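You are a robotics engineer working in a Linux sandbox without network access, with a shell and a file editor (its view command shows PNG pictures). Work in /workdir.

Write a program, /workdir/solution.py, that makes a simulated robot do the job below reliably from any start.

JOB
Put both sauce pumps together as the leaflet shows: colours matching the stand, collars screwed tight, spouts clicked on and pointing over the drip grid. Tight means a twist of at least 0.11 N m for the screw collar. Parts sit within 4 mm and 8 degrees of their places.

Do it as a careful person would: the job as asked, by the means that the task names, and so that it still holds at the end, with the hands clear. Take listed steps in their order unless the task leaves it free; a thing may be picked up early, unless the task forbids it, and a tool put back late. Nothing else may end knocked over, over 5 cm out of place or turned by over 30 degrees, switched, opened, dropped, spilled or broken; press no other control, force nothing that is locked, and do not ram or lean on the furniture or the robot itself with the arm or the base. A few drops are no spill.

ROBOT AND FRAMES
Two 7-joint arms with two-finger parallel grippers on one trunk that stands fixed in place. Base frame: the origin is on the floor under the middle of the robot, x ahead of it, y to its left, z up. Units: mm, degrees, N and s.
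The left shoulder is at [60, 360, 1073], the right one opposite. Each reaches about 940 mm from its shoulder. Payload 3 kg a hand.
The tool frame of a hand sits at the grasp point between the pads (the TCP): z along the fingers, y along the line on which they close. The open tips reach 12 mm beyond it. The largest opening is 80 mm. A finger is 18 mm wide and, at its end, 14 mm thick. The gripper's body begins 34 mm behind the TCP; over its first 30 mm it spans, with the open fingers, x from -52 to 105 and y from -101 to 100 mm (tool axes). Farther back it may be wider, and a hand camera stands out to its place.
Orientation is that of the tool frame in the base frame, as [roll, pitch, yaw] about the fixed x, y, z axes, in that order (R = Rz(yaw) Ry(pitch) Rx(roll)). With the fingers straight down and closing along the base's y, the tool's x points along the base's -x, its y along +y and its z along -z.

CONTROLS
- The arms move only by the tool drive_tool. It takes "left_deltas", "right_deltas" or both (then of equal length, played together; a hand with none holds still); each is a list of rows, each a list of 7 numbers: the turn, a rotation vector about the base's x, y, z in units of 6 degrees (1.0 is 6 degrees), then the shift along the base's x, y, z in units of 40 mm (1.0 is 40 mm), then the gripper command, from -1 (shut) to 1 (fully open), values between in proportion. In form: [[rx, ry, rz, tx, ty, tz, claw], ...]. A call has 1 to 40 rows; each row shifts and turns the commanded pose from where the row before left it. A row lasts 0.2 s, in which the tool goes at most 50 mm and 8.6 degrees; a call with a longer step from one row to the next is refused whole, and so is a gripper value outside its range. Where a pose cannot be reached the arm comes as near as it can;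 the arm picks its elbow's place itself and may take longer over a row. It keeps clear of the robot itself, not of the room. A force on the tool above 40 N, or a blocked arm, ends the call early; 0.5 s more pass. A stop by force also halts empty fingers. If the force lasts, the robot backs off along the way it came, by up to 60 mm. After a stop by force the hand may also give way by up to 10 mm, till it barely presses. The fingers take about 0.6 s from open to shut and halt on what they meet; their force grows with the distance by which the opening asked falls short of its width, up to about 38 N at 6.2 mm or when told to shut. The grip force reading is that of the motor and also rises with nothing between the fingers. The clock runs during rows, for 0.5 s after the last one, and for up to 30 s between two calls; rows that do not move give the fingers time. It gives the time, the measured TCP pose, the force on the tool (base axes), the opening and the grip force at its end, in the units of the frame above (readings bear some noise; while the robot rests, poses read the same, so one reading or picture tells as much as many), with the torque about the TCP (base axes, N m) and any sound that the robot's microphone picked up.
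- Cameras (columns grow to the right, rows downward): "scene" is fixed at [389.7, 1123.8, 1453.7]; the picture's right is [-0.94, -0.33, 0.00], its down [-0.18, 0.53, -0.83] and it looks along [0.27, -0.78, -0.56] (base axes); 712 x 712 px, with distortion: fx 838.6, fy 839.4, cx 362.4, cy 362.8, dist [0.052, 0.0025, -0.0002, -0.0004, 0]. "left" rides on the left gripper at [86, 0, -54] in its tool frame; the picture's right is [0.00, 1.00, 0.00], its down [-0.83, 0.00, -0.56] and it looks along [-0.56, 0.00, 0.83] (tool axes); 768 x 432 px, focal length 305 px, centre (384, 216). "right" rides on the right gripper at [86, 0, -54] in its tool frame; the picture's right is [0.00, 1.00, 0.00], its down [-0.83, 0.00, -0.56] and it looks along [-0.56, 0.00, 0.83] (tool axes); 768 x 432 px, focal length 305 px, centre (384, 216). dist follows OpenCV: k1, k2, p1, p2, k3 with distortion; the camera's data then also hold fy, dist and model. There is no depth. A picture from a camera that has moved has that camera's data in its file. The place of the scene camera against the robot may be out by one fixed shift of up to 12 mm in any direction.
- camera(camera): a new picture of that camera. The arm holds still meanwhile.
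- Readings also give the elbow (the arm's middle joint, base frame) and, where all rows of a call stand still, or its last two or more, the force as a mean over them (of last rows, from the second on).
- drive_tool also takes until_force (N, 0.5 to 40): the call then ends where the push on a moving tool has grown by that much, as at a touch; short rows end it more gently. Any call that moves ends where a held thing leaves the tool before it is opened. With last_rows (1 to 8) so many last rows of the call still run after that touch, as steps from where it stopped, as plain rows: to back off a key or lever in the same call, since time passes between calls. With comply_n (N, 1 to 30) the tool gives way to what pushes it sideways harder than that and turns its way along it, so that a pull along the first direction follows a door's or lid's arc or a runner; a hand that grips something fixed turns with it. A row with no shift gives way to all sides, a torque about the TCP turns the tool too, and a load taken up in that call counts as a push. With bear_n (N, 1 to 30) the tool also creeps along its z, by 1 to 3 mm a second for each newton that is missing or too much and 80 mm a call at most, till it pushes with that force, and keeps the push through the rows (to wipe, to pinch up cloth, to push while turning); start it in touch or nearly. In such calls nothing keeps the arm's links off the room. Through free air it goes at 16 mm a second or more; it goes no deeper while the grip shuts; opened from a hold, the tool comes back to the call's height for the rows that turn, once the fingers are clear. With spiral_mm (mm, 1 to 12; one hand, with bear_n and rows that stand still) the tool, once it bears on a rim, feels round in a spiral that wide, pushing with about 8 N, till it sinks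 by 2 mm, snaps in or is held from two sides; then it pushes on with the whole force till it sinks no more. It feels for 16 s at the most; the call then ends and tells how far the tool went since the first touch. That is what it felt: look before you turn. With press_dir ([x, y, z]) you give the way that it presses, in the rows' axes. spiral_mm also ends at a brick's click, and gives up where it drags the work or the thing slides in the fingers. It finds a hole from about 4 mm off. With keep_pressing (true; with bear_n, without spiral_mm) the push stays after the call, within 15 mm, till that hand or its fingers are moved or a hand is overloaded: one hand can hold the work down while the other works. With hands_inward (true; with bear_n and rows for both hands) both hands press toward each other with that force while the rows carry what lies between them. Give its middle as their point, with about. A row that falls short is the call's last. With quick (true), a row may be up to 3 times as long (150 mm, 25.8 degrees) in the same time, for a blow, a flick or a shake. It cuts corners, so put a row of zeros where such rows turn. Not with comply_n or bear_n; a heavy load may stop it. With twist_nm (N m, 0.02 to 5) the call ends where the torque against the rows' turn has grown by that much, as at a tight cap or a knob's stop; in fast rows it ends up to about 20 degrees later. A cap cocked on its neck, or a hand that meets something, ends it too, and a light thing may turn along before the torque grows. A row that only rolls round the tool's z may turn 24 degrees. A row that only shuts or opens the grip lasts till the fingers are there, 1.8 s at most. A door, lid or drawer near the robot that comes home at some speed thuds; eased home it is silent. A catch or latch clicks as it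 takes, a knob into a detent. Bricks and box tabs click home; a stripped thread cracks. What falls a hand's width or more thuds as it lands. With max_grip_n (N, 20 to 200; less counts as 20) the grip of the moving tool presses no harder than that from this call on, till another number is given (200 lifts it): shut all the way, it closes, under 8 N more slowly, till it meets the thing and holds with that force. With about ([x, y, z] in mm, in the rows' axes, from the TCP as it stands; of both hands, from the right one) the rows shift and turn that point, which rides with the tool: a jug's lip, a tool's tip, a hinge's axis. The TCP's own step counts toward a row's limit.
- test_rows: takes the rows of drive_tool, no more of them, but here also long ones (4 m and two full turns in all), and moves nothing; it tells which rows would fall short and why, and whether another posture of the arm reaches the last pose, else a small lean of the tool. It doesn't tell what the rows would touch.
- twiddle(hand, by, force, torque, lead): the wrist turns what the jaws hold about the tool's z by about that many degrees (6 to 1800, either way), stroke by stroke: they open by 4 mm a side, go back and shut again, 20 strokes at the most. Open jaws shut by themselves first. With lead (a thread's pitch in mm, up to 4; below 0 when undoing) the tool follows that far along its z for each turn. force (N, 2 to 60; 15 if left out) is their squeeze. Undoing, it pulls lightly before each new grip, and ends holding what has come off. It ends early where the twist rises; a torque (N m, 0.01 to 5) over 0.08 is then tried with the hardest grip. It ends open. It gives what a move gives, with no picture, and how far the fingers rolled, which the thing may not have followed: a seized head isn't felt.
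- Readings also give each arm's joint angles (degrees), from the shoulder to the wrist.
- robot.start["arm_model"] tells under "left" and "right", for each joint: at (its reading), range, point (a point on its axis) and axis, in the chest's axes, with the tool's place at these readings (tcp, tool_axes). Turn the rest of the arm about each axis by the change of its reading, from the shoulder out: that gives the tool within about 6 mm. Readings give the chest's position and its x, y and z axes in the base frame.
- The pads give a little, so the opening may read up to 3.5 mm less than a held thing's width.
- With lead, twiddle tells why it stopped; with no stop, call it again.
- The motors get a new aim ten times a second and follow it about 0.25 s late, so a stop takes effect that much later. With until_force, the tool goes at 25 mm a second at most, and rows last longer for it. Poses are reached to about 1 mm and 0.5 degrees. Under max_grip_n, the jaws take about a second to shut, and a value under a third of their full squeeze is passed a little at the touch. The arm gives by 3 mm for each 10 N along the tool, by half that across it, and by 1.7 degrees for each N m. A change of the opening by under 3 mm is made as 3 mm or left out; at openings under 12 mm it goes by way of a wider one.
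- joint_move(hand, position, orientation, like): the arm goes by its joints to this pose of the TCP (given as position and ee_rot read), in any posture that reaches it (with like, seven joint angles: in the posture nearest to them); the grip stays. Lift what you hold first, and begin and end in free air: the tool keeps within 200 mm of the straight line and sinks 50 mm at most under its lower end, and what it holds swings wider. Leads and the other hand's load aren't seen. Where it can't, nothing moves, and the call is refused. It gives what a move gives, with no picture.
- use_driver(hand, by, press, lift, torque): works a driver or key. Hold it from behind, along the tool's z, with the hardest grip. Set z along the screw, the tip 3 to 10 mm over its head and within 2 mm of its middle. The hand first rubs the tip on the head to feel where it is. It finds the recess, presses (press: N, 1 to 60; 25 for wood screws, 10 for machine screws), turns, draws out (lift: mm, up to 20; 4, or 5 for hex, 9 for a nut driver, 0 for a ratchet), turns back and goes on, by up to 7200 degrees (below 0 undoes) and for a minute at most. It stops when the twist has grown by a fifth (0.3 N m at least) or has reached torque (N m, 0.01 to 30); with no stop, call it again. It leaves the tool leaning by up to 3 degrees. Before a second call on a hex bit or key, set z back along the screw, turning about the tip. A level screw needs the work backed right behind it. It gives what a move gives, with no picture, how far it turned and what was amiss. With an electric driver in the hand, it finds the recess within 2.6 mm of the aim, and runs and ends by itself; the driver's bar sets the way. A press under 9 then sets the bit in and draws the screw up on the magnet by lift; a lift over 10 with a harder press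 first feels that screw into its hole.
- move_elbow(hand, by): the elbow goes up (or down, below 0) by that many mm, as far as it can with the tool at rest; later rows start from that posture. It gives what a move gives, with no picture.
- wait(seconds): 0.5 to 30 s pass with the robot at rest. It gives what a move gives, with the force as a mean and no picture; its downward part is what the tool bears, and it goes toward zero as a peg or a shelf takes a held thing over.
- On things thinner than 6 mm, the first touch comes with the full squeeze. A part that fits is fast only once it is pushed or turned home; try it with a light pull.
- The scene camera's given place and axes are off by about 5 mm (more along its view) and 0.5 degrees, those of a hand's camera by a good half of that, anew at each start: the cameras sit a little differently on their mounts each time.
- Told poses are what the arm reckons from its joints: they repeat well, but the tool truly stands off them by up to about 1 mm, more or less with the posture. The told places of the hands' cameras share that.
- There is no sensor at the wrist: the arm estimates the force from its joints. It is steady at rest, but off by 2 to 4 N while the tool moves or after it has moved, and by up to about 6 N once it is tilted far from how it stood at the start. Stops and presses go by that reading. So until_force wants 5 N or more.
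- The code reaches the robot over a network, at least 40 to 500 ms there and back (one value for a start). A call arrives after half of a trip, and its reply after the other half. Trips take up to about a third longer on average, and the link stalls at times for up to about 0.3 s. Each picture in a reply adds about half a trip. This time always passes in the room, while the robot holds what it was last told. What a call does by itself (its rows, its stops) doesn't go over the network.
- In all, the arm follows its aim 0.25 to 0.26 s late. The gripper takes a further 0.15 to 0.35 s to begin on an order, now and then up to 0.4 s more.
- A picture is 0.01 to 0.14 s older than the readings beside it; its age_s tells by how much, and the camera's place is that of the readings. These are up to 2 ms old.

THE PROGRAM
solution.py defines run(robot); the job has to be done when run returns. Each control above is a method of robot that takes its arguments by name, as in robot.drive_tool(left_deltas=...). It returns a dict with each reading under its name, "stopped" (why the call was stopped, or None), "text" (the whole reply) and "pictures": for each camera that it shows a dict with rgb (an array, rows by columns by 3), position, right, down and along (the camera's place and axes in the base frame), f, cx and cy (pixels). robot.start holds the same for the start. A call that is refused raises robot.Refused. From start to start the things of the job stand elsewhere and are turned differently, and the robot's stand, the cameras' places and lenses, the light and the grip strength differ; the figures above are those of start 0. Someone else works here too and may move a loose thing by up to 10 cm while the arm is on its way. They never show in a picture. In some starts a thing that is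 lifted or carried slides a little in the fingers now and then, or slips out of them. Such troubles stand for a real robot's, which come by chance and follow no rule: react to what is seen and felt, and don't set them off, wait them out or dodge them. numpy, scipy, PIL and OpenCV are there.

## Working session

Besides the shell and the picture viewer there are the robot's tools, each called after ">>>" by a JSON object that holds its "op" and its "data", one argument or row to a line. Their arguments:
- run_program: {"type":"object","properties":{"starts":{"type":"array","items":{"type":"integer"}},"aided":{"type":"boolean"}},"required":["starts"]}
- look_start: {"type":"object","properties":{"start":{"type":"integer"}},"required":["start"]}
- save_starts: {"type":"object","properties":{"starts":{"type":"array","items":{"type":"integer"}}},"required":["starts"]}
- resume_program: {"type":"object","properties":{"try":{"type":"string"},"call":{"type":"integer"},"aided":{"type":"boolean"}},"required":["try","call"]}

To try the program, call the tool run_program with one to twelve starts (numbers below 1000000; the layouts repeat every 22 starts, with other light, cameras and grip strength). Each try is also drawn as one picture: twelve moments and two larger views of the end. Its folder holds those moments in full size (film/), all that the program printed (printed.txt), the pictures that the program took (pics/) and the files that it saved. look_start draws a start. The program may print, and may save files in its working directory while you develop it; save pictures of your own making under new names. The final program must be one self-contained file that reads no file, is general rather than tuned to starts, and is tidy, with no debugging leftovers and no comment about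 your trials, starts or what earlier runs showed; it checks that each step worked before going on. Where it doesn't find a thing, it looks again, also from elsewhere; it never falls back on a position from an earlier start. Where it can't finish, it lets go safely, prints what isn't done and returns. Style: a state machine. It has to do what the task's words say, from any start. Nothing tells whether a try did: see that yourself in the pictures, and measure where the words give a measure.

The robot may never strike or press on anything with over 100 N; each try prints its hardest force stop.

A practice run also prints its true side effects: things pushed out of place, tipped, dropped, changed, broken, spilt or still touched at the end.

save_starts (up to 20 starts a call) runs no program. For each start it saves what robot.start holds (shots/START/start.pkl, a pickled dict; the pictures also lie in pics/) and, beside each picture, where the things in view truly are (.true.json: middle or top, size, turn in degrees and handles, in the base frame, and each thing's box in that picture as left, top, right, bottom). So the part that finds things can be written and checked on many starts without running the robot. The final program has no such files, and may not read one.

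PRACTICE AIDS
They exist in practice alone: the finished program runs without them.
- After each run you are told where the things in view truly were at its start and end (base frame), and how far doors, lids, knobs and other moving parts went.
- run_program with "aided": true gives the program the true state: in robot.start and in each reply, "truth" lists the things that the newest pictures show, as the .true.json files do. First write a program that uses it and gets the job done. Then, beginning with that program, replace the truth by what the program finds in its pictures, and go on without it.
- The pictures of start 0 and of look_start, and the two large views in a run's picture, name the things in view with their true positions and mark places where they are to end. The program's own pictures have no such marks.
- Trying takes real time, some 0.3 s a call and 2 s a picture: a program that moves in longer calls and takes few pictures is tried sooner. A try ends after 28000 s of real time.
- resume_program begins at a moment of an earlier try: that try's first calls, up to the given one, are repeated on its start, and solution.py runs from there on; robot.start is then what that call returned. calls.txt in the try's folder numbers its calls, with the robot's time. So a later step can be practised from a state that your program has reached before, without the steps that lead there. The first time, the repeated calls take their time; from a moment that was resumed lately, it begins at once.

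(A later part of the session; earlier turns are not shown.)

```bash
cd /workdir && cat src/a_head.py src/b_geometry.py src/c_shapes.py src/e_views.py
```

```text
"""Assembles two sauce pumps on their stand with a two-armed robot."""
import collections
import itertools

import cv2
import numpy as np
from scipy import ndimage
from scipy.spatial.transform import Rotation

X, Y, Z = np.eye(3)
HANDS = ("left", "right")


# --------------------------------------------------------------------------
# Poses and convex solids
# --------------------------------------------------------------------------

def unit(v):
    v = np.asarray(v, float)
    return v / np.maximum(np.linalg.norm(v, axis=-1, keepdims=True), 1e-12)


def turn(axis, degrees):
    return Rotation.from_rotvec(np.asarray(axis, float) * degrees, degrees=True).as_matrix()


def rotation_vector(matrix):
    return Rotation.from_matrix(matrix).as_rotvec(degrees=True)


def angle_between(a, b):
    return float(np.degrees(np.arccos(np.clip(unit(a) @ unit(b), -1, 1))))


def align(a, b):
    """The smallest rotation that takes direction a to direction b."""
    return turn(unit(np.cross(a, b)), angle_between(a, b))


def heading(v):
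    return float(np.degrees(np.arctan2(v[1], v[0])))


def wrap(degrees):
    return (degrees + 180) % 360 - 180


def grid(*spans):
    return np.array(list(itertools.product(*spans)), float)


def across(axis):
    u = unit(np.cross(axis, X if abs(axis[0]) < 0.9 else Y))
    return u, np.cross(axis, u)


class Pose:
    def __init__(self, position=(0, 0, 0), rotation=np.eye(3)):
        self.p = np.array(position, float)
        self.R = np.array(rotation, float)

    def __matmul__(self, other):
        return Pose(self(other.p), self.R @ other.R)

    def __call__(self, points):
        return np.asarray(points, float) @ self.R.T + self.p

    def local(self, points):
        return (np.asarray(points, float) - self.p) @ self.R

    def inverse(self):
        return Pose(-self.R.T @ self.p, self.R.T)

    def shifted(self, shift):
        return Pose(self.p + shift, self.R)

    def turned(self, rotation, about):
        return Pose(about + rotation @ (self.p - about), rotation @ self.R)

    @property
    def axis(self):
        return self.R[:, 2]


def placed(points, places, rotations):
    """The points of one body at each of many poses."""
    return points @ rotations.transpose(0, 2, 1) + places[:, None]


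def line(a, b, step):
    """Evenly spaced samples of a straight edge: rows of point and tangent."""
    a, b = np.asarray(a, float), np.asarray(b, float)
    count = max(2, round(np.linalg.norm(b - a) / step + 0.01))
    share = (np.arange(count)[:, None] + 0.75) / (count + 0.5)
    return np.hstack([a + share * (b - a), np.tile(unit(b - a), (count, 1))])


def polygon(corners, step):
    return np.vstack([line(a, b, step) for a, b in zip(corners, np.roll(corners, -1, 0))])


def rectangle(x, y, z, step):
    return polygon([(x[0], y[0], z), (x[1], y[0], z), (x[1], y[1], z), (x[0], y[1], z)], step)


def circle(centre, axis, radius, step):
    u, v = across(axis)
    angles = np.linspace(0, 2 * np.pi, max(10, round(2 * np.pi * radius / step)), endpoint=False)[:, None]
    return np.hstack([centre + radius * (np.cos(angles) * u + np.sin(angles) * v),
                      np.cos(angles) * v - np.sin(angles) * u])


class Solid:
    """A convex body, bounded by the planes normals . p <= offsets."""

    def __init__(self, normals, corners):
        self.normals = unit(normals)
        self.corners = np.asarray(corners, float)
        self.offsets = (self.corners @ self.normals.T).max(0)

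    def distance(self, points):
        return (points @ self.normals.T - self.offsets).max(-1)

    def hides(self, eye, points, grow):
        room = self.offsets + grow - self.normals @ eye
        rate = (points - eye) @ self.normals.T
        share = room / np.where(np.abs(rate) < 1e-9, 1e-9, rate)
        enter = np.where(rate < -1e-9, share, 0).max(1)
        leave = np.where(rate >= -1e-9, share, 1).min(1)
        return np.maximum(enter, 0) < np.minimum(leave, 1)

    def cores(self):
        """Points inside across which the fingers may close."""
        return self.corners.mean(0)[None]

    def edges(self, step):
        return np.zeros((0, 6))

    def limbs(self, eye, step):
        """The outlines of curved faces, which depend on the eye's place."""
        return np.zeros((0, 6))


class Box(Solid):
    def __init__(self, x, y, z):
        self.spans = x, y, z
        super().__init__(np.vstack([np.eye(3), -np.eye(3)]), grid(x, y, z))

    def cores(self):
        return grid(*({min(low + 11, (low + high) / 2), (low + high) / 2, max(high - 11, (low + high) / 2)}
                      for low, high in self.spans))

    def edges(self, step):
        x, y, z = self.spans
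        return np.vstack([rectangle(x, y, level, step) for level in z]
                         + [line((a, b, z[0]), (a, b, z[1]), step) for a in x for b in y])


class Round(Solid):
    """A cylinder or the frustum of a cone, between two points or two heights."""

    def __init__(self, start, end, radius, end_radius=None, rims=(0, 1)):
        self.ends = [np.array(e, float) if np.ndim(e) else e * Z for e in (start, end)]
        self.radii = radius, radius if end_radius is None else end_radius
        self.rims = rims
        self.axis = unit(self.ends[1] - self.ends[0])
        self.slope = (self.radii[0] - self.radii[1]) / np.linalg.norm(self.ends[1] - self.ends[0])
        u, v = across(self.axis)
        angles = np.radians(np.arange(0, 360, 11.25))[:, None]
        spokes = np.cos(angles) * u + np.sin(angles) * v
        super().__init__(np.vstack([spokes[1::2] + self.slope * self.axis, self.axis, -self.axis]),
                         np.vstack([e + r * spokes[::2] for e, r in zip(self.ends, self.radii)]))

    def cores(self):
        return np.linspace(*self.ends, 5)[1:4]

    def edges(self, step):
        return np.vstack([np.zeros((0, 6))]
                         + [circle(self.ends[i], self.axis, self.radii[i], step) for i in self.rims])

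    def limbs(self, eye, step):
        offset = eye - self.ends[0]
        height = offset @ self.axis
        radial = offset - height * self.axis
        cosine = (self.radii[0] - self.slope * height) / max(np.linalg.norm(radial), 1e-6)
        if abs(cosine) >= 1:
            return np.zeros((0, 6))
        u = unit(radial)
        v = np.cross(self.axis, u) * np.sqrt(1 - cosine ** 2)
        return np.vstack([line(self.ends[0] + self.radii[0] * s, self.ends[1] + self.radii[1] * s, step)
                          for s in (cosine * u + v, cosine * u - v)])


class Sphere(Solid):
    def __init__(self, centre, radius):
        self.centre, self.radius = np.array(centre, float), radius
        spokes = unit([s for s in itertools.product((-1, 0, 1), repeat=3) if any(s)])
        super().__init__(spokes, self.centre + radius * spokes)
        self.offsets -= 0.12 * radius

    def distance(self, points):
        return np.linalg.norm(points - self.centre, axis=-1) - self.radius

    def limbs(self, eye, step):
        sine = self.radius / np.linalg.norm(eye - self.centre)
        toward = unit(eye - self.centre)
        return circle(self.centre + self.radius * sine * toward, toward,
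                      self.radius * np.sqrt(1 - sine ** 2), step)


class Shape:
    """A thing's solids, and the further edges (marks) that show on their faces."""

    def __init__(self, solids, step, marks=(), plain=()):
        self.solids = list(solids) + list(plain)
        self.outlined = list(solids)
        self.step = step
        self.edges = np.vstack([s.edges(step) for s in solids] + list(marks))
        self.corners = np.vstack([s.corners for s in self.solids])
        self.middle = (self.corners.min(0) + self.corners.max(0)) / 2
        self.radius = np.linalg.norm(self.corners - self.middle, axis=1).max()

    def distance(self, points):
        return np.min([s.distance(points) for s in self.solids], 0)

    def hides(self, eye, points, grow):
        rays = unit(points - eye)
        near = np.linalg.norm(np.cross(rays, self.middle - eye), axis=1) < self.radius + 2 * abs(grow)
        hidden = np.zeros(len(points), bool)
        if near.any():
            hidden[near] = np.any([s.hides(eye, points[near], grow) for s in self.solids], 0)
        return hidden

    def outline(self, eye):
        """The edge samples that an eye (in the thing's frame) can see."""
        samples = np.vstack([self.edges] + [s.limbs(eye, self.step) for s in self.outlined])
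        return samples[~self.hides(eye, samples[:, :3], -0.12)]


# --------------------------------------------------------------------------
# The things' shapes (mm; the origin is at the foot, z runs up the axis)
# --------------------------------------------------------------------------

TABLE = 740.0
MAT = TABLE + 8
POCKET_X, POCKET_Y = 46.0, 20.0
HOLDERS = ((100, 60, 18.5, 14.5, 84), (-5, 90, 8, 5.25, 14), (-5, 0, 13, 9, 20), (-5, -90, 14, 10, 20))


def span(half, middle=0):
    return middle - half, middle + half


def rack_shape(side):
    holders = [Box(span(outer, x), span(outer, side * y), (8, top)) for x, y, outer, _, top in HOLDERS]
    mouths = [rectangle(span(inner, x), span(inner, side * y), top, 6) for x, y, _, inner, top in HOLDERS]
    return Shape([Box(span(165), span(145), (0, 8))] + holders, 8, mouths)


RACKS = rack_shape(1), rack_shape(-1)
STAND = Shape([Box(span(95), (-30, 70), (0, 50)), Box(span(95), (-70, -30), (0, 6))], 5,
              [rectangle(span(28.75, x), span(36, POCKET_Y), 50, 4) for x in span(POCKET_X)]
              + [rectangle(span(36, x), (-30, -20), 50.01, 5) for x in span(POCKET_X)])
LEAFLET = Shape([Solid([X, -X, -Z, (0, 265, 58), (0, -265, 130)],
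                       [(x, y, z) for x in span(210) for y, z in ((-92, 0), (96, 0), (38, 265))])], 10,
                [polygon([(-210, -92, 0), (210, -92, 0), (210, 38, 265), (-210, 38, 265)], 10)])
JAR = Shape([Box(span(28), span(35), (1.5, 90))], 4,
            [rectangle(span(25.7), span(32.7), 90, 4)]
            + [polygon([(-22.5, y, 53), (22.5, y, 53), (22.5, y, 80), (-22.5, y, 80)], 4) for y in span(35)],
            plain=[Box(span(26), span(33), (0, 1.5))])
BARREL = Shape([Round(0, 28, 4.5), Round(28, 34, 4.5, 13.2, rims=(1,)), Round(34, 74.4, 13.2, rims=()),
                Box(span(28), span(35), (78.4, 88)), Round(88, 106, 13, rims=(1,))], 2.5,
               [circle(106 * Z, Z, 9.7, 2.5)], plain=[Box(span(25), span(32), (74.4, 78.4))])
BALL = Shape([Sphere((0, 0, 7), 7)], 1.5)
SPRING = Shape([Round(0, 34, 7.6)], 1.5)
PLUNGER = Shape([Round(0, 16, 8.3), Round(16, 61.7, 4.85, rims=()), Round(61.7, 63.5, 4.85, 3.6, rims=(1,))], 1.5)
COLLAR = Shape([Round(0, 18.7, 18.3)], 2, [circle(18.7 * Z, Z, 4.8, 1.5), circle(0 * Z, Z, 14.5, 2)])
SPOUT = Shape([Round(0, 20.4, 14), Round(20.4, 22, 14, 12.5, rims=()),
               Round((0, -12, 15.8), (0, -58, 15.8), 3.75, rims=()),
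               Round((0, -58, 15.8), (0, -64, 6.7), 3.75, rims=(1,))], 2, [circle(0 * Z, Z, 5, 1.5)])


# --------------------------------------------------------------------------
# Pictures, and fitting the things' outlines to them
# --------------------------------------------------------------------------

UNKNOWN, WOOD, TEAL, ORANGE, GREEN, DARK, GREY, LIGHT = range(8)
WOOD_COLOUR, TEAL_COLOUR = np.array([(150, 94, 48), (85, 102, 97)])


def hues(pixels):
    r, g, b = np.moveaxis(pixels + np.float32(4), -1, 0)
    return np.log(r / g), np.log(g / b), g


def classify(rgb):
    """Names each pixel's colour, after balancing the picture on the table and the mats."""
    smooth = cv2.GaussianBlur(rgb.astype(np.float32), (0, 0), 0.8)
    sample = smooth[::4, ::4].reshape(-1, 3)
    red, yellow, level = hues(sample)
    wood = (np.abs(red - 0.47) < 0.12) & (np.abs(yellow - 0.63) < 0.15) & (level > 60)
    teal = (np.abs(red + 0.17) < 0.1) & (np.abs(yellow - 0.05) < 0.1) & (level > 60)
    gains = np.vstack([WOOD_COLOUR / sample[wood], TEAL_COLOUR / sample[teal], np.ones((100, 3))])
    red, yellow, level = hues(smooth * np.median(gains, 0).astype(np.float32))
    return np.select([(yellow > 0.9) & (red > 0.3) & (level > 22),
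                      (red < 0.1) & (yellow - red > 0.5) & (yellow > 0.25) & (level > 25),
                      (red < -0.1) & (level > 75) | (red < -0.15) & (level > 20),
                      level < 42, (red > 0.37) & (yellow > 0.42), level > 122],
                     [ORANGE, GREEN, TEAL, DARK, WOOD, LIGHT], GREY).astype(np.uint8)


def finger_corners(gap):
    """The corners of the convex pieces of both fingers, in the tool's frame."""
    pieces = ([(9.5, 0, 9.5), (9.5, 10, 9.5), (9.5, 0, -9), (11, 16, -9)],
              [(9.5, 5, -8), (11, 16, -8), (12, 12, -36), (12, 30, -26), (12, 30, -36)])
    return [np.array([(front * x, side * (gap / 2 + y), z) for x, y, z in piece for front in (1, -1)])
            for piece in pieces for side in (1, -1)]


class Correction:
    """An error of a camera's told pose, in the camera's own frame."""

    def __init__(self, spread):
        self.pose = Pose()
        self.spread = np.array(spread, float)


class View:
    def __init__(self, picture, mount, camera_in_tool, gap):
        self.told = camera_pose(picture)
        self.tool = self.told @ camera_in_tool.inverse()
        self.mount, self.gap = mount, gap
        self.drift = Correction([0.5, 0.5, 0.5, 0.05, 0.05, 0.05])
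        self.focus = picture["f"]
        self.centre = np.array([picture["cx"], picture["cy"]]) - 0.5
        self.tones = (1000 * cv2.GaussianBlur(np.sqrt(picture["rgb"] + np.float32(4)), (0, 0), 0.7)).astype(np.uint16)
        self.colours = classify(picture["rgb"])
        self.mask_fingers(5)

    @property
    def camera(self):
        return self.told @ self.mount.pose @ self.drift.pose

    def mask_fingers(self, margin):
        self.blind = self.silhouette([self.tool(piece) for piece in finger_corners(self.gap)], margin)
        self.blind[:4] = self.blind[-4:] = self.blind[:, :4] = self.blind[:, -4:] = True

    def pixels(self, local):
        return self.centre + self.focus * local[..., :2] / np.maximum(local[..., 2:], 1)

    def projection(self):
        lens = np.array([(self.focus, 0, self.centre[0]), (0, self.focus, self.centre[1]), (0, 0, 1)])
        back = self.camera.inverse()
        return lens @ np.column_stack([back.R, back.p])

    def project(self, points):
        matrix = self.projection().astype(np.float32)
        scaled = points @ matrix[:, :3].T + matrix[:, 3]
        return scaled[..., :2] / np.maximum(scaled[..., 2:], 1e-3)

    @staticmethod
    def read(image, pixels):
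        column, row = (np.clip(pixels[..., i] + 0.5, 0, image.shape[1 - i] - 1).astype(np.int32) for i in (0, 1))
        return image[row, column]

    def silhouette(self, pieces, margin=0):
        """The pixels covered by convex pieces, each given by its corners."""
        mask = np.zeros(self.colours.shape, np.uint8)
        camera = self.camera
        for piece in pieces:
            local = camera.local(piece)
            front, back = local[local[:, 2] >= 10], local[local[:, 2] < 10, None]
            cuts = front + (back - front) * (front[:, 2:] - 10) / (front[:, 2:] - back[..., 2:])
            if len(front):
                corners = self.pixels(np.vstack([front, cuts.reshape(-1, 3)]))
                cv2.fillConvexPoly(mask, cv2.convexHull(np.rint(4 * corners).astype(np.int32)), 1, shift=2)
        disc = cv2.getStructuringElement(cv2.MORPH_ELLIPSE, (2 * abs(margin) + 1,) * 2)
        return (cv2.dilate if margin >= 0 else cv2.erode)(mask, disc) > 0

    def visible(self, points, others):
        camera = self.camera
        local = camera.local(points)
        seen = (local[:, 2] > 25) & ~self.read(self.blind, self.pixels(local))
        for other in others:
            if seen.any():
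                seen[seen] = ~other.shape.hides(other.pose.local(camera.p), other.pose.local(points[seen]), -0.7)
        return seen

    def share_seen(self, thing, others):
        return self.visible(thing.pose(thing.shape.outline(thing.pose.local(self.camera.p))[:, :3]), others).mean()

    def find_edges(self, pixels, normals, width):
        """How far along each normal the likeliest edge lies, and its strength."""
        steps = np.arange(-width - 1, width + 1.01, 0.5)
        across_edge = pixels[:, None] + steps[:, None] * normals[:, None]
        along_edge = normals[:, None, ::-1] * (1, -1)
        profiles = sum(cv2.remap(self.tones, (across_edge + k * along_edge).astype(np.float32), None,
                                 cv2.INTER_CUBIC, borderMode=cv2.BORDER_REPLICATE) / 3000.0 for k in (-1.5, 0, 1.5))
        slope = np.linalg.norm(profiles[:, 2:] - profiles[:, :-2], axis=2)
        before, here, after = slope[:, :-2], slope[:, 1:-1], slope[:, 2:]
        steps = steps[2:-2]
        merit = ((here >= before) & (here > after)) * np.minimum(here, 1) * np.exp(-0.5 * (steps / (0.6 * width)) ** 2)
        best = np.arange(len(pixels)), merit.argmax(1)
        curvature = np.minimum(before[best] - 2 * here[best] + after[best], -1e-6)
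        offsets = steps[best[1]] + np.clip(0.25 * (before[best] - after[best]) / curvature, -0.5, 0.5)
        return offsets, here[best] * (merit[best] > 0)

    def match(self, thing, others, width):
        """The thing's visible outline: points, their gradients, pixel offsets to the edges found, weights."""
        camera = self.camera
        middle = camera.local(thing.middle)
        if np.linalg.norm(middle) > 520 + thing.shape.radius / 2 or middle[2] < -thing.shape.radius:
            return None
        samples = thing.shape.outline(thing.pose.local(camera.p))
        points = thing.pose(samples[:, :3])
        seen = self.visible(points, [other for other in others if other is not thing])
        if seen.sum() < 6:
            return None
        local = camera.local(points[seen])
        pixels = self.pixels(local)
        tangents = unit(self.pixels(local + 0.1 * samples[seen, 3:] @ thing.pose.R.T @ camera.R) - pixels)
        normals = tangents[:, ::-1] * (-1, 1)
        offsets, strengths = self.find_edges(pixels, normals, width)
        depth = local[:, 2:]
        gradients = self.focus / depth * np.hstack([normals, -(normals * local[:, :2]).sum(1, keepdims=True) / depth])
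        return local, gradients, offsets, np.clip((strengths - 0.1) / 0.4, 0, 1)


def camera_pose(picture):
    axes = np.stack([picture[name] for name in ("right", "down", "along")], 1)
    return Pose(picture["position"], Rotation.from_matrix(axes).as_matrix())


def nudge(step):
    """The pose of a shift (mm) and a rotation vector (degrees)."""
    return Pose(step[:3], Rotation.from_rotvec(step[3:], degrees=True).as_matrix())


class Freedom:
    """Things that may move as one in a fit, with the spreads of their shift and turn in the given frame."""

    def __init__(self, things, spread, frame=None):
        self.things = things
        self.spread = np.array(spread, float)
        self.frame = frame or Pose(things[0].middle)

    def move(self, step):
        motion = self.frame @ nudge(step) @ self.frame.inverse()
        for thing in self.things:
            thing.pose = motion @ thing.pose


def fit(freedoms, views, others, widths=(5, 3, 2), corrections=()):
    """Moves the things, and corrects the cameras, till the outlines lie on the pictures' edges."""
    unknowns = list(freedoms) + list(corrections)
    columns = {unknown: np.arange(6) + 6 * i for i, unknown in enumerate(unknowns)}
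    stiffness = np.concatenate([unknown.spread for unknown in unknowns]) ** -2.0
    total = np.zeros(len(stiffness))
    for width in widths:
        blocks = []
        for view, freedom in itertools.product(views, freedoms):
            camera = freedom.frame.inverse() @ view.camera
            for found in filter(None, (view.match(thing, others, width) for thing in freedom.things)):
                local, gradients, offsets, weights = found
                pull = gradients @ camera.R.T
                rows = [pull, np.radians(np.cross(camera(local), pull))]
                used = [columns[freedom]]
                for correction in (c for c in (view.mount, view.drift) if c in columns):
                    rows += [-gradients, -np.radians(np.cross(local, gradients))]
                    used.append(columns[correction])
                blocks.append((np.hstack(rows), np.concatenate(used), offsets, weights))
        step = np.zeros(len(stiffness))
        for softness in np.geomspace(width, max(width / 4, 0.5), 4):
            system, right = np.diag(stiffness), -stiffness * total
            for rows, used, offsets, weights in blocks:
                trust = 0.5 * weights / (1 + ((offsets - rows @ step[used]) / softness) ** 2)
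                system[np.ix_(used, used)] += rows.T * trust @ rows
                right[used] += rows.T @ (trust * offsets)
            step = np.linalg.solve(system, right)
        total += step
        for freedom in freedoms:
            freedom.move(step[columns[freedom]])
        for correction in corrections:
            correction.pose = correction.pose @ nudge(step[columns[correction]])


def edge_support(thing, views, others, blur=1):
    """The share of the thing's visible outline that lies on an edge (None if it is out of sight)."""
    found = list(filter(None, (view.match(thing, others, 1 + 2 * blur) for view in views)))
    if not found:
        return None
    hits = np.concatenate([weights * np.exp(-0.5 * (offsets / blur) ** 2) for _, _, offsets, weights in found])
    return float(hits.sum() / (len(hits) + 8))


def best_fit(shape, poses, spread, pivot, views, others):
    """The best supported thing after fitting the likeliest of many poses; pivot lies in the shape's frame."""
    trials = sorted((Thing(shape, pose) for pose in poses), key=lambda each: edge_support(each, views, others, 2) or 0)
    for trial in trials[-4:]:
        fit([Freedom([trial], spread, trial.pose @ pivot)], views, others, (5, 4, 3, 2, 2))
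        trial.support = edge_support(trial, views, others) or 0
    return max(trials[-4:], key=Thing.merit)
```

```bash
cd /workdir && cat src/f_finding.py src/g_kinds.py
```

```text
# --------------------------------------------------------------------------
# Finding things by their colours
# --------------------------------------------------------------------------

RANDOM = np.random.default_rng(0)
GOOD_SUPPORT, POOR_LIKENESS = 0.78, 0.15
LEVEL = (8, 8, 0.01, 0.001, 0.001, 4)


def paint(wood=-1.0, teal=-1.0, orange=-0.7, green=-0.7, dark=-0.3, grey=-0.3, light=-0.3):
    """How much each colour speaks for a thing."""
    return np.array([0, wood, teal, orange, green, dark, grey, light], np.float32)


CHROME = paint(wood=-0.6, teal=-0.6, dark=0.7, grey=0.8, light=1.6)
STEEL = paint(dark=0.6, grey=1, light=0.6)
WHITE = paint(grey=0.4, light=1, dark=-0.6)
BLACK = paint(dark=1, grey=0.6, orange=0, light=0)
YELLOW = paint(orange=1, grey=0, light=0, dark=0)


def outline_probes(shape, count, where):
    """Random points of the shape's possible outlines, and the outward directions there."""
    eyes = 500 * unit(RANDOM.normal(size=(8, 3)))
    points = np.vstack([solid.edges(shape.step) for solid in shape.outlined]
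                       + [solid.limbs(eye, shape.step) for solid in shape.outlined for eye in eyes])[:, :3]
    points = points[(shape.distance(points) > -0.5) & (where(*points.T) if where else True)]
    points = RANDOM.permutation(points)[:count]
    slopes = [shape.distance(points + 2 * axis) - shape.distance(points - 2 * axis) for axis in np.eye(3)]
    return points, unit(np.transpose(slopes))


def resting_rotations(count, loose):
    """Random rotations: upright ones and, for a loose thing, also leaning, lying and tumbled ones."""
    angles = RANDOM.uniform(-180, 180, (count, 3))
    tilts = [np.zeros(count), RANDOM.normal(0, 15, count), RANDOM.normal(82, 10, count), angles[:, 1]]
    angles[:, 1] = np.choose(RANDOM.choice(4, count, p=(0.15, 0.2, 0.45, 0.2)) * loose, tilts)
    return Rotation.from_euler("zyz", angles, degrees=True).as_matrix()


class Look:
    """Probe points in and around a shape, each with a vote for every colour seen there."""

    def __init__(self, shape, patches, rim, levels, count=60, loose=True):
        self.shape, self.levels, self.loose = shape, levels, loose
        self.votes = patches[0][0]
        groups = []
        for colours, weight, where in patches:
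            points, outward = outline_probes(shape, count, where)
            groups += [(points - rim * outward, colours, weight),
                       (points + rim * outward, -np.clip(colours, 0, 1), 0.6 * weight)]
        self.bulk = groups[0][0].mean(0)
        self.probes = np.vstack([points for points, _, _ in groups]) - self.bulk
        self.table = np.vstack([np.tile(colours, (len(points), 1)) for points, colours, _ in groups])
        self.weights = np.concatenate([np.full(len(points), weight / len(points)) for points, _, weight in groups])

    def likeness(self, places, rotations, pictures):
        """How well each pose of the bulk agrees with the pictures (pairs of a view and its open colours)."""
        points = placed(self.probes, places, rotations).astype(np.float32)
        total, count = np.zeros(points.shape[:2]), np.full(points.shape[:2], 0.5)
        for view, colours in pictures:
            seen = view.read(colours, view.project(points))
            total += self.table[np.arange(len(self.table)), seen]
            count += seen != UNKNOWN
        return (total / count) @ self.weights


class Thing:
    def __init__(self, shape, pose):
        self.shape, self.pose = shape, pose
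        self.support = self.likeness = 0.0

    def merit(self):
        return self.support + 0.5 * self.likeness

    @property
    def middle(self):
        return self.pose(self.shape.middle)

    def pieces(self):
        return [self.pose(solid.corners) for solid in self.shape.solids]


class Relief:
    """The height of what lies on the table, as a map seen from above."""
    CORNER, SIZE, CELL = np.array([300, -900]), (550, 1000), 2

    def __init__(self, things, under=None):
        self.heights = np.full(self.SIZE, TABLE, np.float32) if under is None else under.heights.copy()
        for thing in things:
            for solid in thing.shape.solids:
                self.add(thing.pose, solid)

    def cells(self, points):
        return np.clip(np.rint((points[..., :2] - self.CORNER) / self.CELL), 0, np.array(self.SIZE) - 1).astype(int)

    def add(self, pose, solid):
        cells = self.cells(pose(solid.corners))
        window = tuple(slice(low, high + 1) for low, high in zip(cells.min(0), cells.max(0)))
        normals = solid.normals @ pose.R.T
        places = np.moveaxis(np.mgrid[window], 0, -1) * self.CELL + self.CORNER - pose.p[:2]
        rise = np.where(np.abs(normals[:, 2]) < 1e-4, 1e-4, normals[:, 2])
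        levels = pose.p[2] + (solid.offsets - places @ normals[:, :2].T) / rise
        top, bottom = levels[..., rise > 0].min(-1), levels[..., rise < 0].max(-1)
        np.maximum(self.heights[window], np.where(top > bottom, top, 0), out=self.heights[window], casting="unsafe")

    def widened(self, margin):
        wide, cells = Relief([], self), round(margin / self.CELL)
        for form, passes in ((cv2.MORPH_RECT, cells // 2), (cv2.MORPH_CROSS, cells - cells // 2)):
            wide.heights = cv2.dilate(wide.heights, cv2.getStructuringElement(form, (3, 3)), iterations=passes)
        return wide

    def under(self, points):
        cells = self.cells(points)
        return self.heights[cells[..., 0], cells[..., 1]]

    def clearance(self, points):
        """How far each set of points lies above the relief at the least."""
        return (points[..., 2] - self.under(points)).min(-1)


def plan_view(pictures, votes, level, corner, size, cell):
    """The mean vote of the colours seen through each cell of a level plane."""
    total, count = np.full(size, -1.0), np.ones(size)
    grid = np.array([(0, cell, corner[0]), (cell, 0, corner[1]), (0, 0, level), (0, 0, 1)], float)
    rows, columns = np.ogrid[:size[0], :size[1]]
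    for view, colours in pictures:
        mapping = view.projection() @ grid
        seen = cv2.warpPerspective(colours, mapping, size[::-1], flags=cv2.INTER_NEAREST | cv2.WARP_INVERSE_MAP)
        seen[mapping[2, 0] * columns + mapping[2, 1] * rows + mapping[2, 2] < 20] = UNKNOWN
        total += votes[seen]
        count += seen != UNKNOWN
    return total / count


def likely_places(look, pictures, low, high, count):
    """The places within the bounds where the most of the thing's colour gathers."""
    cell = 2 if look.shape.radius < 50 else 4
    size = tuple(int(n) for n in (high - low) / cell)
    width = np.ptp(look.shape.corners, axis=0)[:2].min() / cell
    votes = np.max([ndimage.gaussian_filter(plan_view(pictures, look.votes, level, low, size, cell), width / 3)
                    for level in look.levels], 0)
    peaks = np.argwhere((votes == ndimage.maximum_filter(votes, int(width + 20 / cell))) & (votes > -0.4))
    return low + cell * peaks[np.argsort(-votes[tuple(peaks.T)])[:count]]


def ball_blob(pictures, middle):
    """Where near the given middle a ball mirrors the room (its rim mirrors the ground), and how plainly."""
    cell, half, reach = 0.5, 48, 16
    votes = plan_view(pictures, paint(wood=-0.4, dark=0.7, grey=1, light=1), middle[2] + 1.4,
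                      middle[:2] - half * cell, (2 * half + 1,) * 2, cell)
    blobs = ndimage.gaussian_filter(votes, 4 / cell) - ndimage.gaussian_filter(votes, 8 / cell)
    blobs = blobs[half - reach:half + reach + 1, half - reach:half + reach + 1]
    offset = np.array(np.unravel_index(blobs.argmax(), blobs.shape)) - reach
    return middle + cell * np.append(offset, 0), blobs.max() * (np.abs(offset).max() < reach)


def climb(rate, places, rotations, shift, spread, climbers=8, rounds=18):
    """Improves the best of many poses by random steps of shrinking size."""
    merits = rate(places, rotations)
    best = np.argsort(-merits)[:climbers]
    places, rotations, merits = places[best], rotations[best], merits[best]
    for size in np.geomspace(1, 0.2, rounds):
        steps = size * RANDOM.normal(size=(16 * climbers, 6)) * (RANDOM.random((16 * climbers, 6)) < 0.6)
        turned = Rotation.from_rotvec(steps[:, 3:] * spread, degrees=True).as_matrix() @ np.tile(rotations, (16, 1, 1))
        moved = np.tile(places, (16, 1)) + steps[:, :3] * shift
        tried = rate(moved, turned)
        best = tried.reshape(16, -1).argmax(0) * climbers + np.arange(climbers)
        better = tried[best] > merits
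        places[better], rotations[better], merits[better] = (v[best][better] for v in (moved, turned, tried))
    order = np.argsort(-merits)
    return places[order], rotations[order], merits[order]


def poses_near(look, place, pictures, ground):
    """The distinct poses, resting on the ground near the place, that agree best with the colours."""
    shape, loose = look.shape, look.loose
    corners = shape.corners - look.bulk

    def height(places, rotations):
        return ground.clearance(placed(corners, places, rotations))

    def rate(places, rotations):
        return (look.likeness(places, rotations, pictures)
                - 0.01 * np.maximum(np.abs(height(places, rotations)) - 3, 0))

    rotations = resting_rotations(700, loose)
    places = np.append(place, 0) + RANDOM.normal(0, 0.2 * shape.radius, (len(rotations), 3))
    places[:, 2] -= height(places, rotations)
    found = climb(rate, places, rotations, (0.08 * shape.radius + 1) * np.array([1, 1, loose]),
                  np.array([9, 9, 14] if loose else [0, 0, 6]))
    poses = []
    for place, rotation, merit in zip(*found):
        pose = Pose(place - rotation @ look.bulk, rotation)
        if merit > found[2][0] - 0.2 and all(mismatch(shape, pose, other) > 3 for other in poses):
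            poses.append(pose)
    return poses[:4]


def mismatch(shape, pose, other):
    """How far a shape at one pose stands out of itself at another."""
    return shape.distance(other.local(pose(shape.corners))).max()


def open_colours(views, explained, table=None):
    """Pairs of a view and its colours, without the fingers, the explained things and what lies off the table."""
    pictures = []
    for view in views:
        closed = view.blind | view.silhouette([piece for thing in explained for piece in thing.pieces()], 3)
        if table is not None:
            closed |= ~view.silhouette([table], -3)
        pictures.append((view, np.where(closed, UNKNOWN, view.colours).astype(np.uint8)))
    return pictures


def nearest_pictures(pictures, point, count=9):
    ranges = [np.linalg.norm(view.camera.p - point) + 1000 * view.read(view.blind, view.project(point))
              for view, _ in pictures]
    return [pictures[i] for i in np.argsort(ranges)[:count] if ranges[i] < 900]


def likeness_of(look, pose, pictures):
    return float(look.likeness(pose(look.bulk)[None], pose.R[None], pictures)[0])


def twins(look, thing, pictures):
    """The likeliest of the poses that differ from the thing's by quarter turns, and the upright one."""
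    bulk, rotation = thing.pose(look.bulk), thing.pose.R
    if not look.loose:
        return [thing.pose.turned(turn(Z, 180), thing.middle)]
    rotations = rotation @ Rotation.create_group("O").as_matrix()
    likeness = look.likeness(np.tile(bulk, (len(rotations), 1)), rotations, pictures)
    chosen = [*rotations[np.argsort(-likeness)[:5]], align(thing.pose.axis + 1e-3 * X, Z) @ rotation]
    return [Pose(bulk - rotation @ look.bulk, rotation) for rotation in chosen]


def recognise(look, place, pictures, known, ground):
    """The thing near the place whose colours and outline agree best with the pictures."""
    pictures = nearest_pictures(pictures, np.append(place, MAT + 20))
    views = [view for view, _ in pictures]
    spread = np.array([5, 5, 3, 8, 8, 8] if look.loose else LEVEL)
    widths = (9, 6, 4, 3, 2) if look.shape.radius > 50 else (5, 3, 2, 2)

    def fitted(pose):
        thing = Thing(look.shape, pose)
        fit([Freedom([thing], spread)], views, known, widths)
        thing.support = edge_support(thing, views, known) or 0
        thing.likeness = likeness_of(look, thing.pose, pictures)
        return thing

    poses = poses_near(look, place, pictures, ground)
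    best = max(map(fitted, poses), key=Thing.merit)
    if best.support < GOOD_SUPPORT and best.likeness > POOR_LIKENESS:
        best = max(best, *map(fitted, twins(look, best, pictures)), key=Thing.merit)
    for _ in range(6 * look.loose):
        if best.support > GOOD_SUPPORT or best.likeness < POOR_LIKENESS:
            break
        shaken = Pose(best.middle) @ nudge(RANDOM.normal(size=6) * np.minimum(spread, (3, 3, 2, 8, 8, 8)))
        best = max(best, fitted(shaken @ Pose(-best.middle) @ best.pose), key=Thing.merit)
    return best


def recognise_ball(look, place, pictures, known, ground):
    """The ball near the place, on whichever of the levels around it agrees best with the pictures."""
    pictures = nearest_pictures(pictures, np.append(place, MAT))
    balls = []
    for level in np.unique(np.rint(ground.under(np.append(place, 0) + circle(0 * Z, Z, 6, 4)[:, :3]))):
        middle, _ = ball_blob(pictures, np.append(place, level) + BALL.middle)
        balls.append(Thing(BALL, Pose(middle - BALL.middle)))
        balls[-1].support = edge_support(balls[-1], [view for view, _ in pictures], known) or 0
        balls[-1].likeness = likeness_of(look, balls[-1].pose, pictures)
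    return max(balls, key=Thing.merit)


def largest_patch(pictures, votes, threshold, bridge):
    """The convex outline of the largest patch of the given colours at the table's height."""
    low, cell = np.array([400, -700]), 4
    mask = ndimage.binary_opening(plan_view(pictures, votes, TABLE, low, (250, 450), cell) > threshold, iterations=3)
    patches, _ = ndimage.label(ndimage.binary_dilation(mask, iterations=bridge // cell))
    cells = np.argwhere(mask & (patches == np.bincount(patches[mask], minlength=1).argmax()))
    if not len(cells):
        return None
    hull = low + cell * cv2.approxPolyDP(cv2.convexHull(cells.astype(np.int32)), 1.5, True)[:, 0]
    return np.column_stack([hull, np.full(len(hull), TABLE)])


def find_table(pictures):
    return largest_patch(pictures, paint(wood=1, teal=1, dark=-1, grey=-1, light=-1), 0.15, 32)


def find_leaflet(pictures):
    """The leaflet's lower edge is the long side of the white patch that faces the robot."""
    outline = largest_patch(pictures, paint(light=1, grey=1, dark=0, orange=0), 0.3, 4)
    if outline is None:
        return None
    sides = np.roll(outline, -1, 0) - outline
    front = np.argmin(sides[:, 1])
    pose = Pose(outline[front] + sides[front] / 2, turn(Z, heading(sides[front])))
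    leaflet = Thing(LEAFLET, pose @ Pose(-LEAFLET.corners[:, 1].min() * Y))
    fit([Freedom([leaflet], LEVEL)], [view for view, _ in pictures], [], (12, 8, 5, 3))
    return leaflet


def find_rack(pictures, look, place):
    """The rack at the place: either of the mirror images, any way round."""
    pictures = nearest_pictures(pictures, np.append(place, MAT))
    views = [view for view, _ in pictures]
    pose = poses_near(look, place, pictures, Relief([]))[0]
    racks = [Thing(shape, pose @ Pose(rotation=turn(Z, angle))) for shape in RACKS for angle in (0, 90, 180, 270)]
    for rack in racks:
        fit([Freedom([rack], LEVEL)], views, [], (12, 8, 5, 3))
        rack.support = edge_support(rack, views, []) or 0
    return max(racks, key=Thing.merit)


# --------------------------------------------------------------------------
# The gripper's bulk, and how each kind of part is held, rested and fitted
# --------------------------------------------------------------------------

WIDE_OPEN = 80.0
FINGER = np.array([(x, y, z) for x in (-9, 0, 9) for y, z in (
    (0, 12.4), (7, 12.4), (14, 12.4), (0, 2), (15, 2), (0, -9), (16, -9), (8, -20), (26, -20), (12, -32), (30, -30))])
PALM = np.vstack([grid((-20, -7, 7, 20), np.linspace(-102, 102, 13), [-34]),
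                  grid(np.linspace(-20, 20, 9), [0], [-34]),
                  grid((-32, 32), np.linspace(-102, 102, 13), (-50, -70, -92, -115)),
                  grid((-52, -40), (-16, 0, 16), (-44, -64, -84)),
                  grid((70, 90, 108), (-13, 0, 13), (-45, -65, -85)),
                  grid((-25, 25), (-92, -65, 65, 92), (-125, -160)),
                  *[circle(z * Z, Z, 46, 24)[:, :3] for z in (-130, -160, -190, -220)]])
LINK_UNDERSIDE = np.vstack([-60 * Z, circle(-48 * Z, Z, 35, 20)[:, :3]])


def finger_points(gaps):
    finger = FINGER + np.asarray(gaps, float)[..., None, None] / 2 * Y
    return np.concatenate([finger, finger * (1, -1, 1)], -2)


def tip_depth(tilt):
    """How far the fingertips reach under the TCP when the tool leans by so many degrees."""
    return 12.4 * abs(np.cos(np.radians(tilt))) + 9 * abs(np.sin(np.radians(tilt)))


Grip = collections.namedtuple("Grip", "pose width slack cost rough", defaults=[False])


def clear_of(shape, grip):
    return shape.distance(grip.pose(np.vstack([finger_points(grip.width + 4), PALM]))).min() > 0.6


def rough_grips(shape, pose):
    """Ways to close the fingers on a part as it lies, even askew. They serve only to bring it to a stopover."""
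    filling = grid(*np.linspace(shape.corners.min(0), shape.corners.max(0), 24).T)
    filling = filling[shape.distance(filling) < 0.5]
    filling, found = np.vstack([RANDOM.permutation(filling)[:3000], shape.edges[:, :3]]), []
    for yaw, tilt in grid(range(0, 360, 15), (-20, -10, 0, 15, 30, 45)):
        rotation = pose.R.T @ turn(Z, yaw) @ turn(Y, tilt) @ DOWN
        for core in np.vstack([solid.cores() for solid in shape.outlined]):
            x, y, z = ((filling - core) @ rotation).T
            between, ahead = y[(np.abs(x) < 10) & (z < 11)], y[(np.abs(x) < 4) & (np.abs(z) < 4)]
            if len(ahead) and np.ptp(between) < WIDE_OPEN - 7:
                place = core + rotation @ (0, (between.min() + between.max()) / 2, -2)
                cost = 1 + np.ptp(between) / 8 - np.ptp(ahead) / 8 + np.linalg.norm(core - filling.mean(0)) / 30
                found.append(Grip(Pose(place, rotation), np.ptp(between), 6.5, cost, True))
    return [grip for grip in found if clear_of(shape, grip)]


def grips(width, spins, tilts, spot, slack, cost=0.0, rolls=(0,)):
    """Grips that lean either way from a part's axis, and still hold if they are made higher by the slack.

    For each tilt, spot gives the TCP's offset from the axis toward the hand, and its height."""
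    found = []
    for spin, tilt, side, roll in itertools.product(spins, tilts, (1, -1), rolls):
        aside, height = spot(tilt)
        if side > 0 or tilt or aside:
            pose = Pose((side * aside, 0, height), turn(X, roll) @ turn(Y, side * tilt) @ DOWN)
            found.append(Grip(Pose(rotation=turn(Z, spin)) @ pose, width, slack, cost))
    return found


def rod_grips(width, spins, tilts, height, axis_height, cost):
    """Grips on a thin rod that lies on the table, with the fingertips just clear of the table."""
    return grips(width, spins, tilts, lambda tilt: (tip_depth(90 - tilt) + 0.6 - axis_height, height(tilt)),
                 min(axis_height - 3.5, 4), cost)


def ball_grips(offsets, tilts, cost, rolls):
    """Grips with the fingertips just clear of the table, as long as the ball's middle stays well inside the pads."""
    found = [grip for aside in offsets
             for grip in grips(14, [0], tilts, lambda tilt: (aside, 0.6 + tip_depth(tilt)), 0, cost, rolls)]
    found = [grip._replace(slack=min(9.3 - grip.pose.local(BALL.middle)[2], 3)) for grip in found]
    return [grip for grip in found if grip.slack > 0.3]


JAR_GRIPS = [grip for width, spin, half, cost in ((56, 90, 35, 0), (70, 0, 28, 0.4)) for grip in (
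    grips(width, [spin], (0, 10, 20, 30), lambda tilt: (0, 74), 6, cost)
    + grips(width, [spin], (30, 37, 45), lambda tilt: (0.35 * half, 78), 4, cost + 0.2)
    + grips(width, [spin], (37, 45, 52, 60, 68, 75, 82), lambda tilt: (half - 11, 80), 2, cost + 0.6)
    + grips(width, [spin], (52, 60, 68, 75, 82), lambda tilt: (half - 4, 81), 2, cost + 2))]
BARREL_GRIPS = (grips(26, range(0, 180, 10), range(0, 91, 15), lambda tilt: (0, 89.5 + tip_depth(tilt)), 4)
                + grips(26.4, (-20, -10, 0, 10, 20, 75, 90, 105), range(60, 136, 15), lambda tilt: (3, 46), 6, 0.2)
                + rod_grips(9, (-6, 0, 6, 90), (82, 90, 97, 105, 120, 135), lambda tilt: 15, 8.5, 1)
                + rod_grips(9, (-6, 0, 6, 90), (82, 90, 97, 105, 120, 135), lambda tilt: 6, 6.5, 1.5)
                + grips(70, [0], range(45, 136, 15), lambda tilt: (16, 83), 8, 1)
                + grips(56, [90], range(45, 136, 15), lambda tilt: (22, 83), 8, 1))
BALL_GRIPS = (ball_grips([0], (0, 10, 20, 30, 45), 0, [0]) + ball_grips([-5.5], (5, 12, 20), 1, (-4, 0, 4))
              + ball_grips([0, 5.5], (5, 12, 20, 30, 45), 1, (-4, 0, 4)))
SPRING_GRIPS = (grips(15.2, [0], (0, 10, 20, 30, 45), lambda tilt: (0, 17 + tip_depth(tilt)), 6)
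                + rod_grips(15.2, [0], (30, 45, 60, 75, 90), lambda tilt: 15 + tip_depth(tilt), 7.6, 0.3))
PLUNGER_GRIPS = (grips(9.7, [0], (0, 10, 20, 30, 45), lambda tilt: (0, 52), 10)
                 + rod_grips(9.7, [0], (45, 60, 75, 90), lambda tilt: 48, 5.8, 0.3)
                 + rod_grips(16.6, [0], (60, 75, 90, 105, 120, 135), lambda tilt: 8, 8.3, 0.5))
COLLAR_GRIPS = (grips(36.6, [0], (0, 7, 15, 30), lambda tilt: (0, 5 + tip_depth(tilt)), 5)
                + grips(36.6, [0], (15, 30, 45, 60), lambda tilt: (0, 1.5 + tip_depth(tilt)), 5, 0.3)
                + grips(36.6, [0], (120, 135, 150, 180), lambda tilt: (0, 17.2 - tip_depth(tilt)), 5, 0.3))
SPOUT_GRIPS = (grips(28, (-120, -105, -90, -75, -60, 60, 75, 90, 105, 120), (0, 10, 20, 30, 45),
                     lambda tilt: (0, 2 + tip_depth(tilt)), 10)
               + grips(28, (-9, 9, 171, 189), (40, 45, 52, 60), lambda tilt: (8, 3), 3, 1)
               + grips(28, (-9, 9, 171, 189), (120, 135), lambda tilt: (9, 0), 3, 1))


class Kind:
    """A kind of part. The heights over the table are those at which its foot meets the pump, is let go, and ends."""

    def __init__(self, name, look, ways, period, heights, rests, hidden=False, reversible=False):
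        self.name, self.look, self.shape, self.period = name, look, look.shape, period
        self.entry, self.release, self.home = heights
        self.rests, self.hidden = rests, hidden
        self.grips = [grip for grip in ways if clear_of(self.shape, grip)]
        self.symmetries = [Pose(rotation=turn(Z, angle)) for angle in range(0, 360, period or 5)]
        if reversible:
            self.symmetries += [pose.turned(turn(X, 180), self.shape.middle) for pose in self.symmetries]
        self.swivels = range(0, 360 if period == 360 else 1, 45)

    @property
    def step(self):
        return [self in step for step in LEAFLET_STEPS].index(True)


def jar_kind(name, colours):
    return Kind(name, Look(JAR, [(colours, 1, None)], 3.5, [MAT + 42], 80), JAR_GRIPS, 180, (50, 8, 8),
                [np.eye(3), turn(X, 90), turn(Y, 90)])


def spout_kind(name, colours):
    look = Look(SPOUT, [(colours, 0.6, lambda x, y, z: y > -14), (colours, 0.4, lambda x, y, z: y < -18)],
                2, [MAT, MAT + 8], 30)
    return Kind(name, look, SPOUT_GRIPS, 360, (167.5, 158.3, 157),
                [np.eye(3), turn(X, 9) @ turn(Y, 90), turn(X, 9) @ turn(Y, -90)])


JARS = jar_kind("sesame oil jar", YELLOW), jar_kind("soy sauce jar", BLACK)
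BARRELS = Kind("barrel", Look(BARREL, [(WHITE, 0.7, lambda x, y, z: z > 70), (WHITE, 0.3, lambda x, y, z: z < 70)],
                              2.5, [MAT + 24, MAT + 78], 40),
               BARREL_GRIPS, 180, (23.6, 20, 20), [turn(Y, 73.3), turn(X, 68.7)])
BALLS = Kind("ball", Look(BALL, [(CHROME, 1, None)], 2.5, [TABLE + 7, MAT + 7], 30),
             BALL_GRIPS, 0, (126.5, 126.5, 57), [np.eye(3)], hidden=True)
SPRINGS = Kind("spring", Look(SPRING, [(CHROME, 1, None)], 2, [MAT, MAT + 12]),
               SPRING_GRIPS, 0, (126, 112, 71), [np.eye(3), turn(Y, -90)], hidden=True, reversible=True)
PLUNGERS = Kind("plunger", Look(PLUNGER, [(paint(green=1, dark=0), 0.7, lambda x, y, z: z < 16),
                                          (CHROME, 0.3, lambda x, y, z: z > 18)], 2, [MAT, MAT + 8], 30),
                PLUNGER_GRIPS, 0, (126, 104.3, 104.3), [np.eye(3), turn(Y, -94.3)])
COLLARS = Kind("collar", Look(COLLAR, [(STEEL, 1, None)], 2.5, [MAT, MAT + 8]),
               COLLAR_GRIPS, 0, (167.5, 121.5, 112), [np.eye(3), turn(Y, -90)])
SPOUTS = spout_kind("sesame oil spout", YELLOW), spout_kind("soy sauce spout", BLACK)
LEAFLET_STEPS = [JARS, (BARRELS,) * 2, (BALLS,) * 2, (SPRINGS,) * 2, (PLUNGERS,) * 2, (COLLARS,) * 2, SPOUTS]
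SEARCH_ORDER = [*JARS, BARRELS, *SPOUTS, COLLARS, PLUNGERS, SPRINGS, BALLS]

RACK_LOOK = Look(RACKS[0], [(paint(teal=1, dark=0, grey=0, light=0, orange=0, green=0), 1, None)], 8, [MAT], 100, False)
STAND_LOOK = Look(STAND, [(STEEL, 0.85, lambda x, y, z: (z > 44) & (y > -18) | (y < -32)),
                          (YELLOW, 0.15, lambda x, y, z: (z > 47) & (y < -21) & (x < -12) & (x > -80))],
                  4, [TABLE + 48], 80, False)
```

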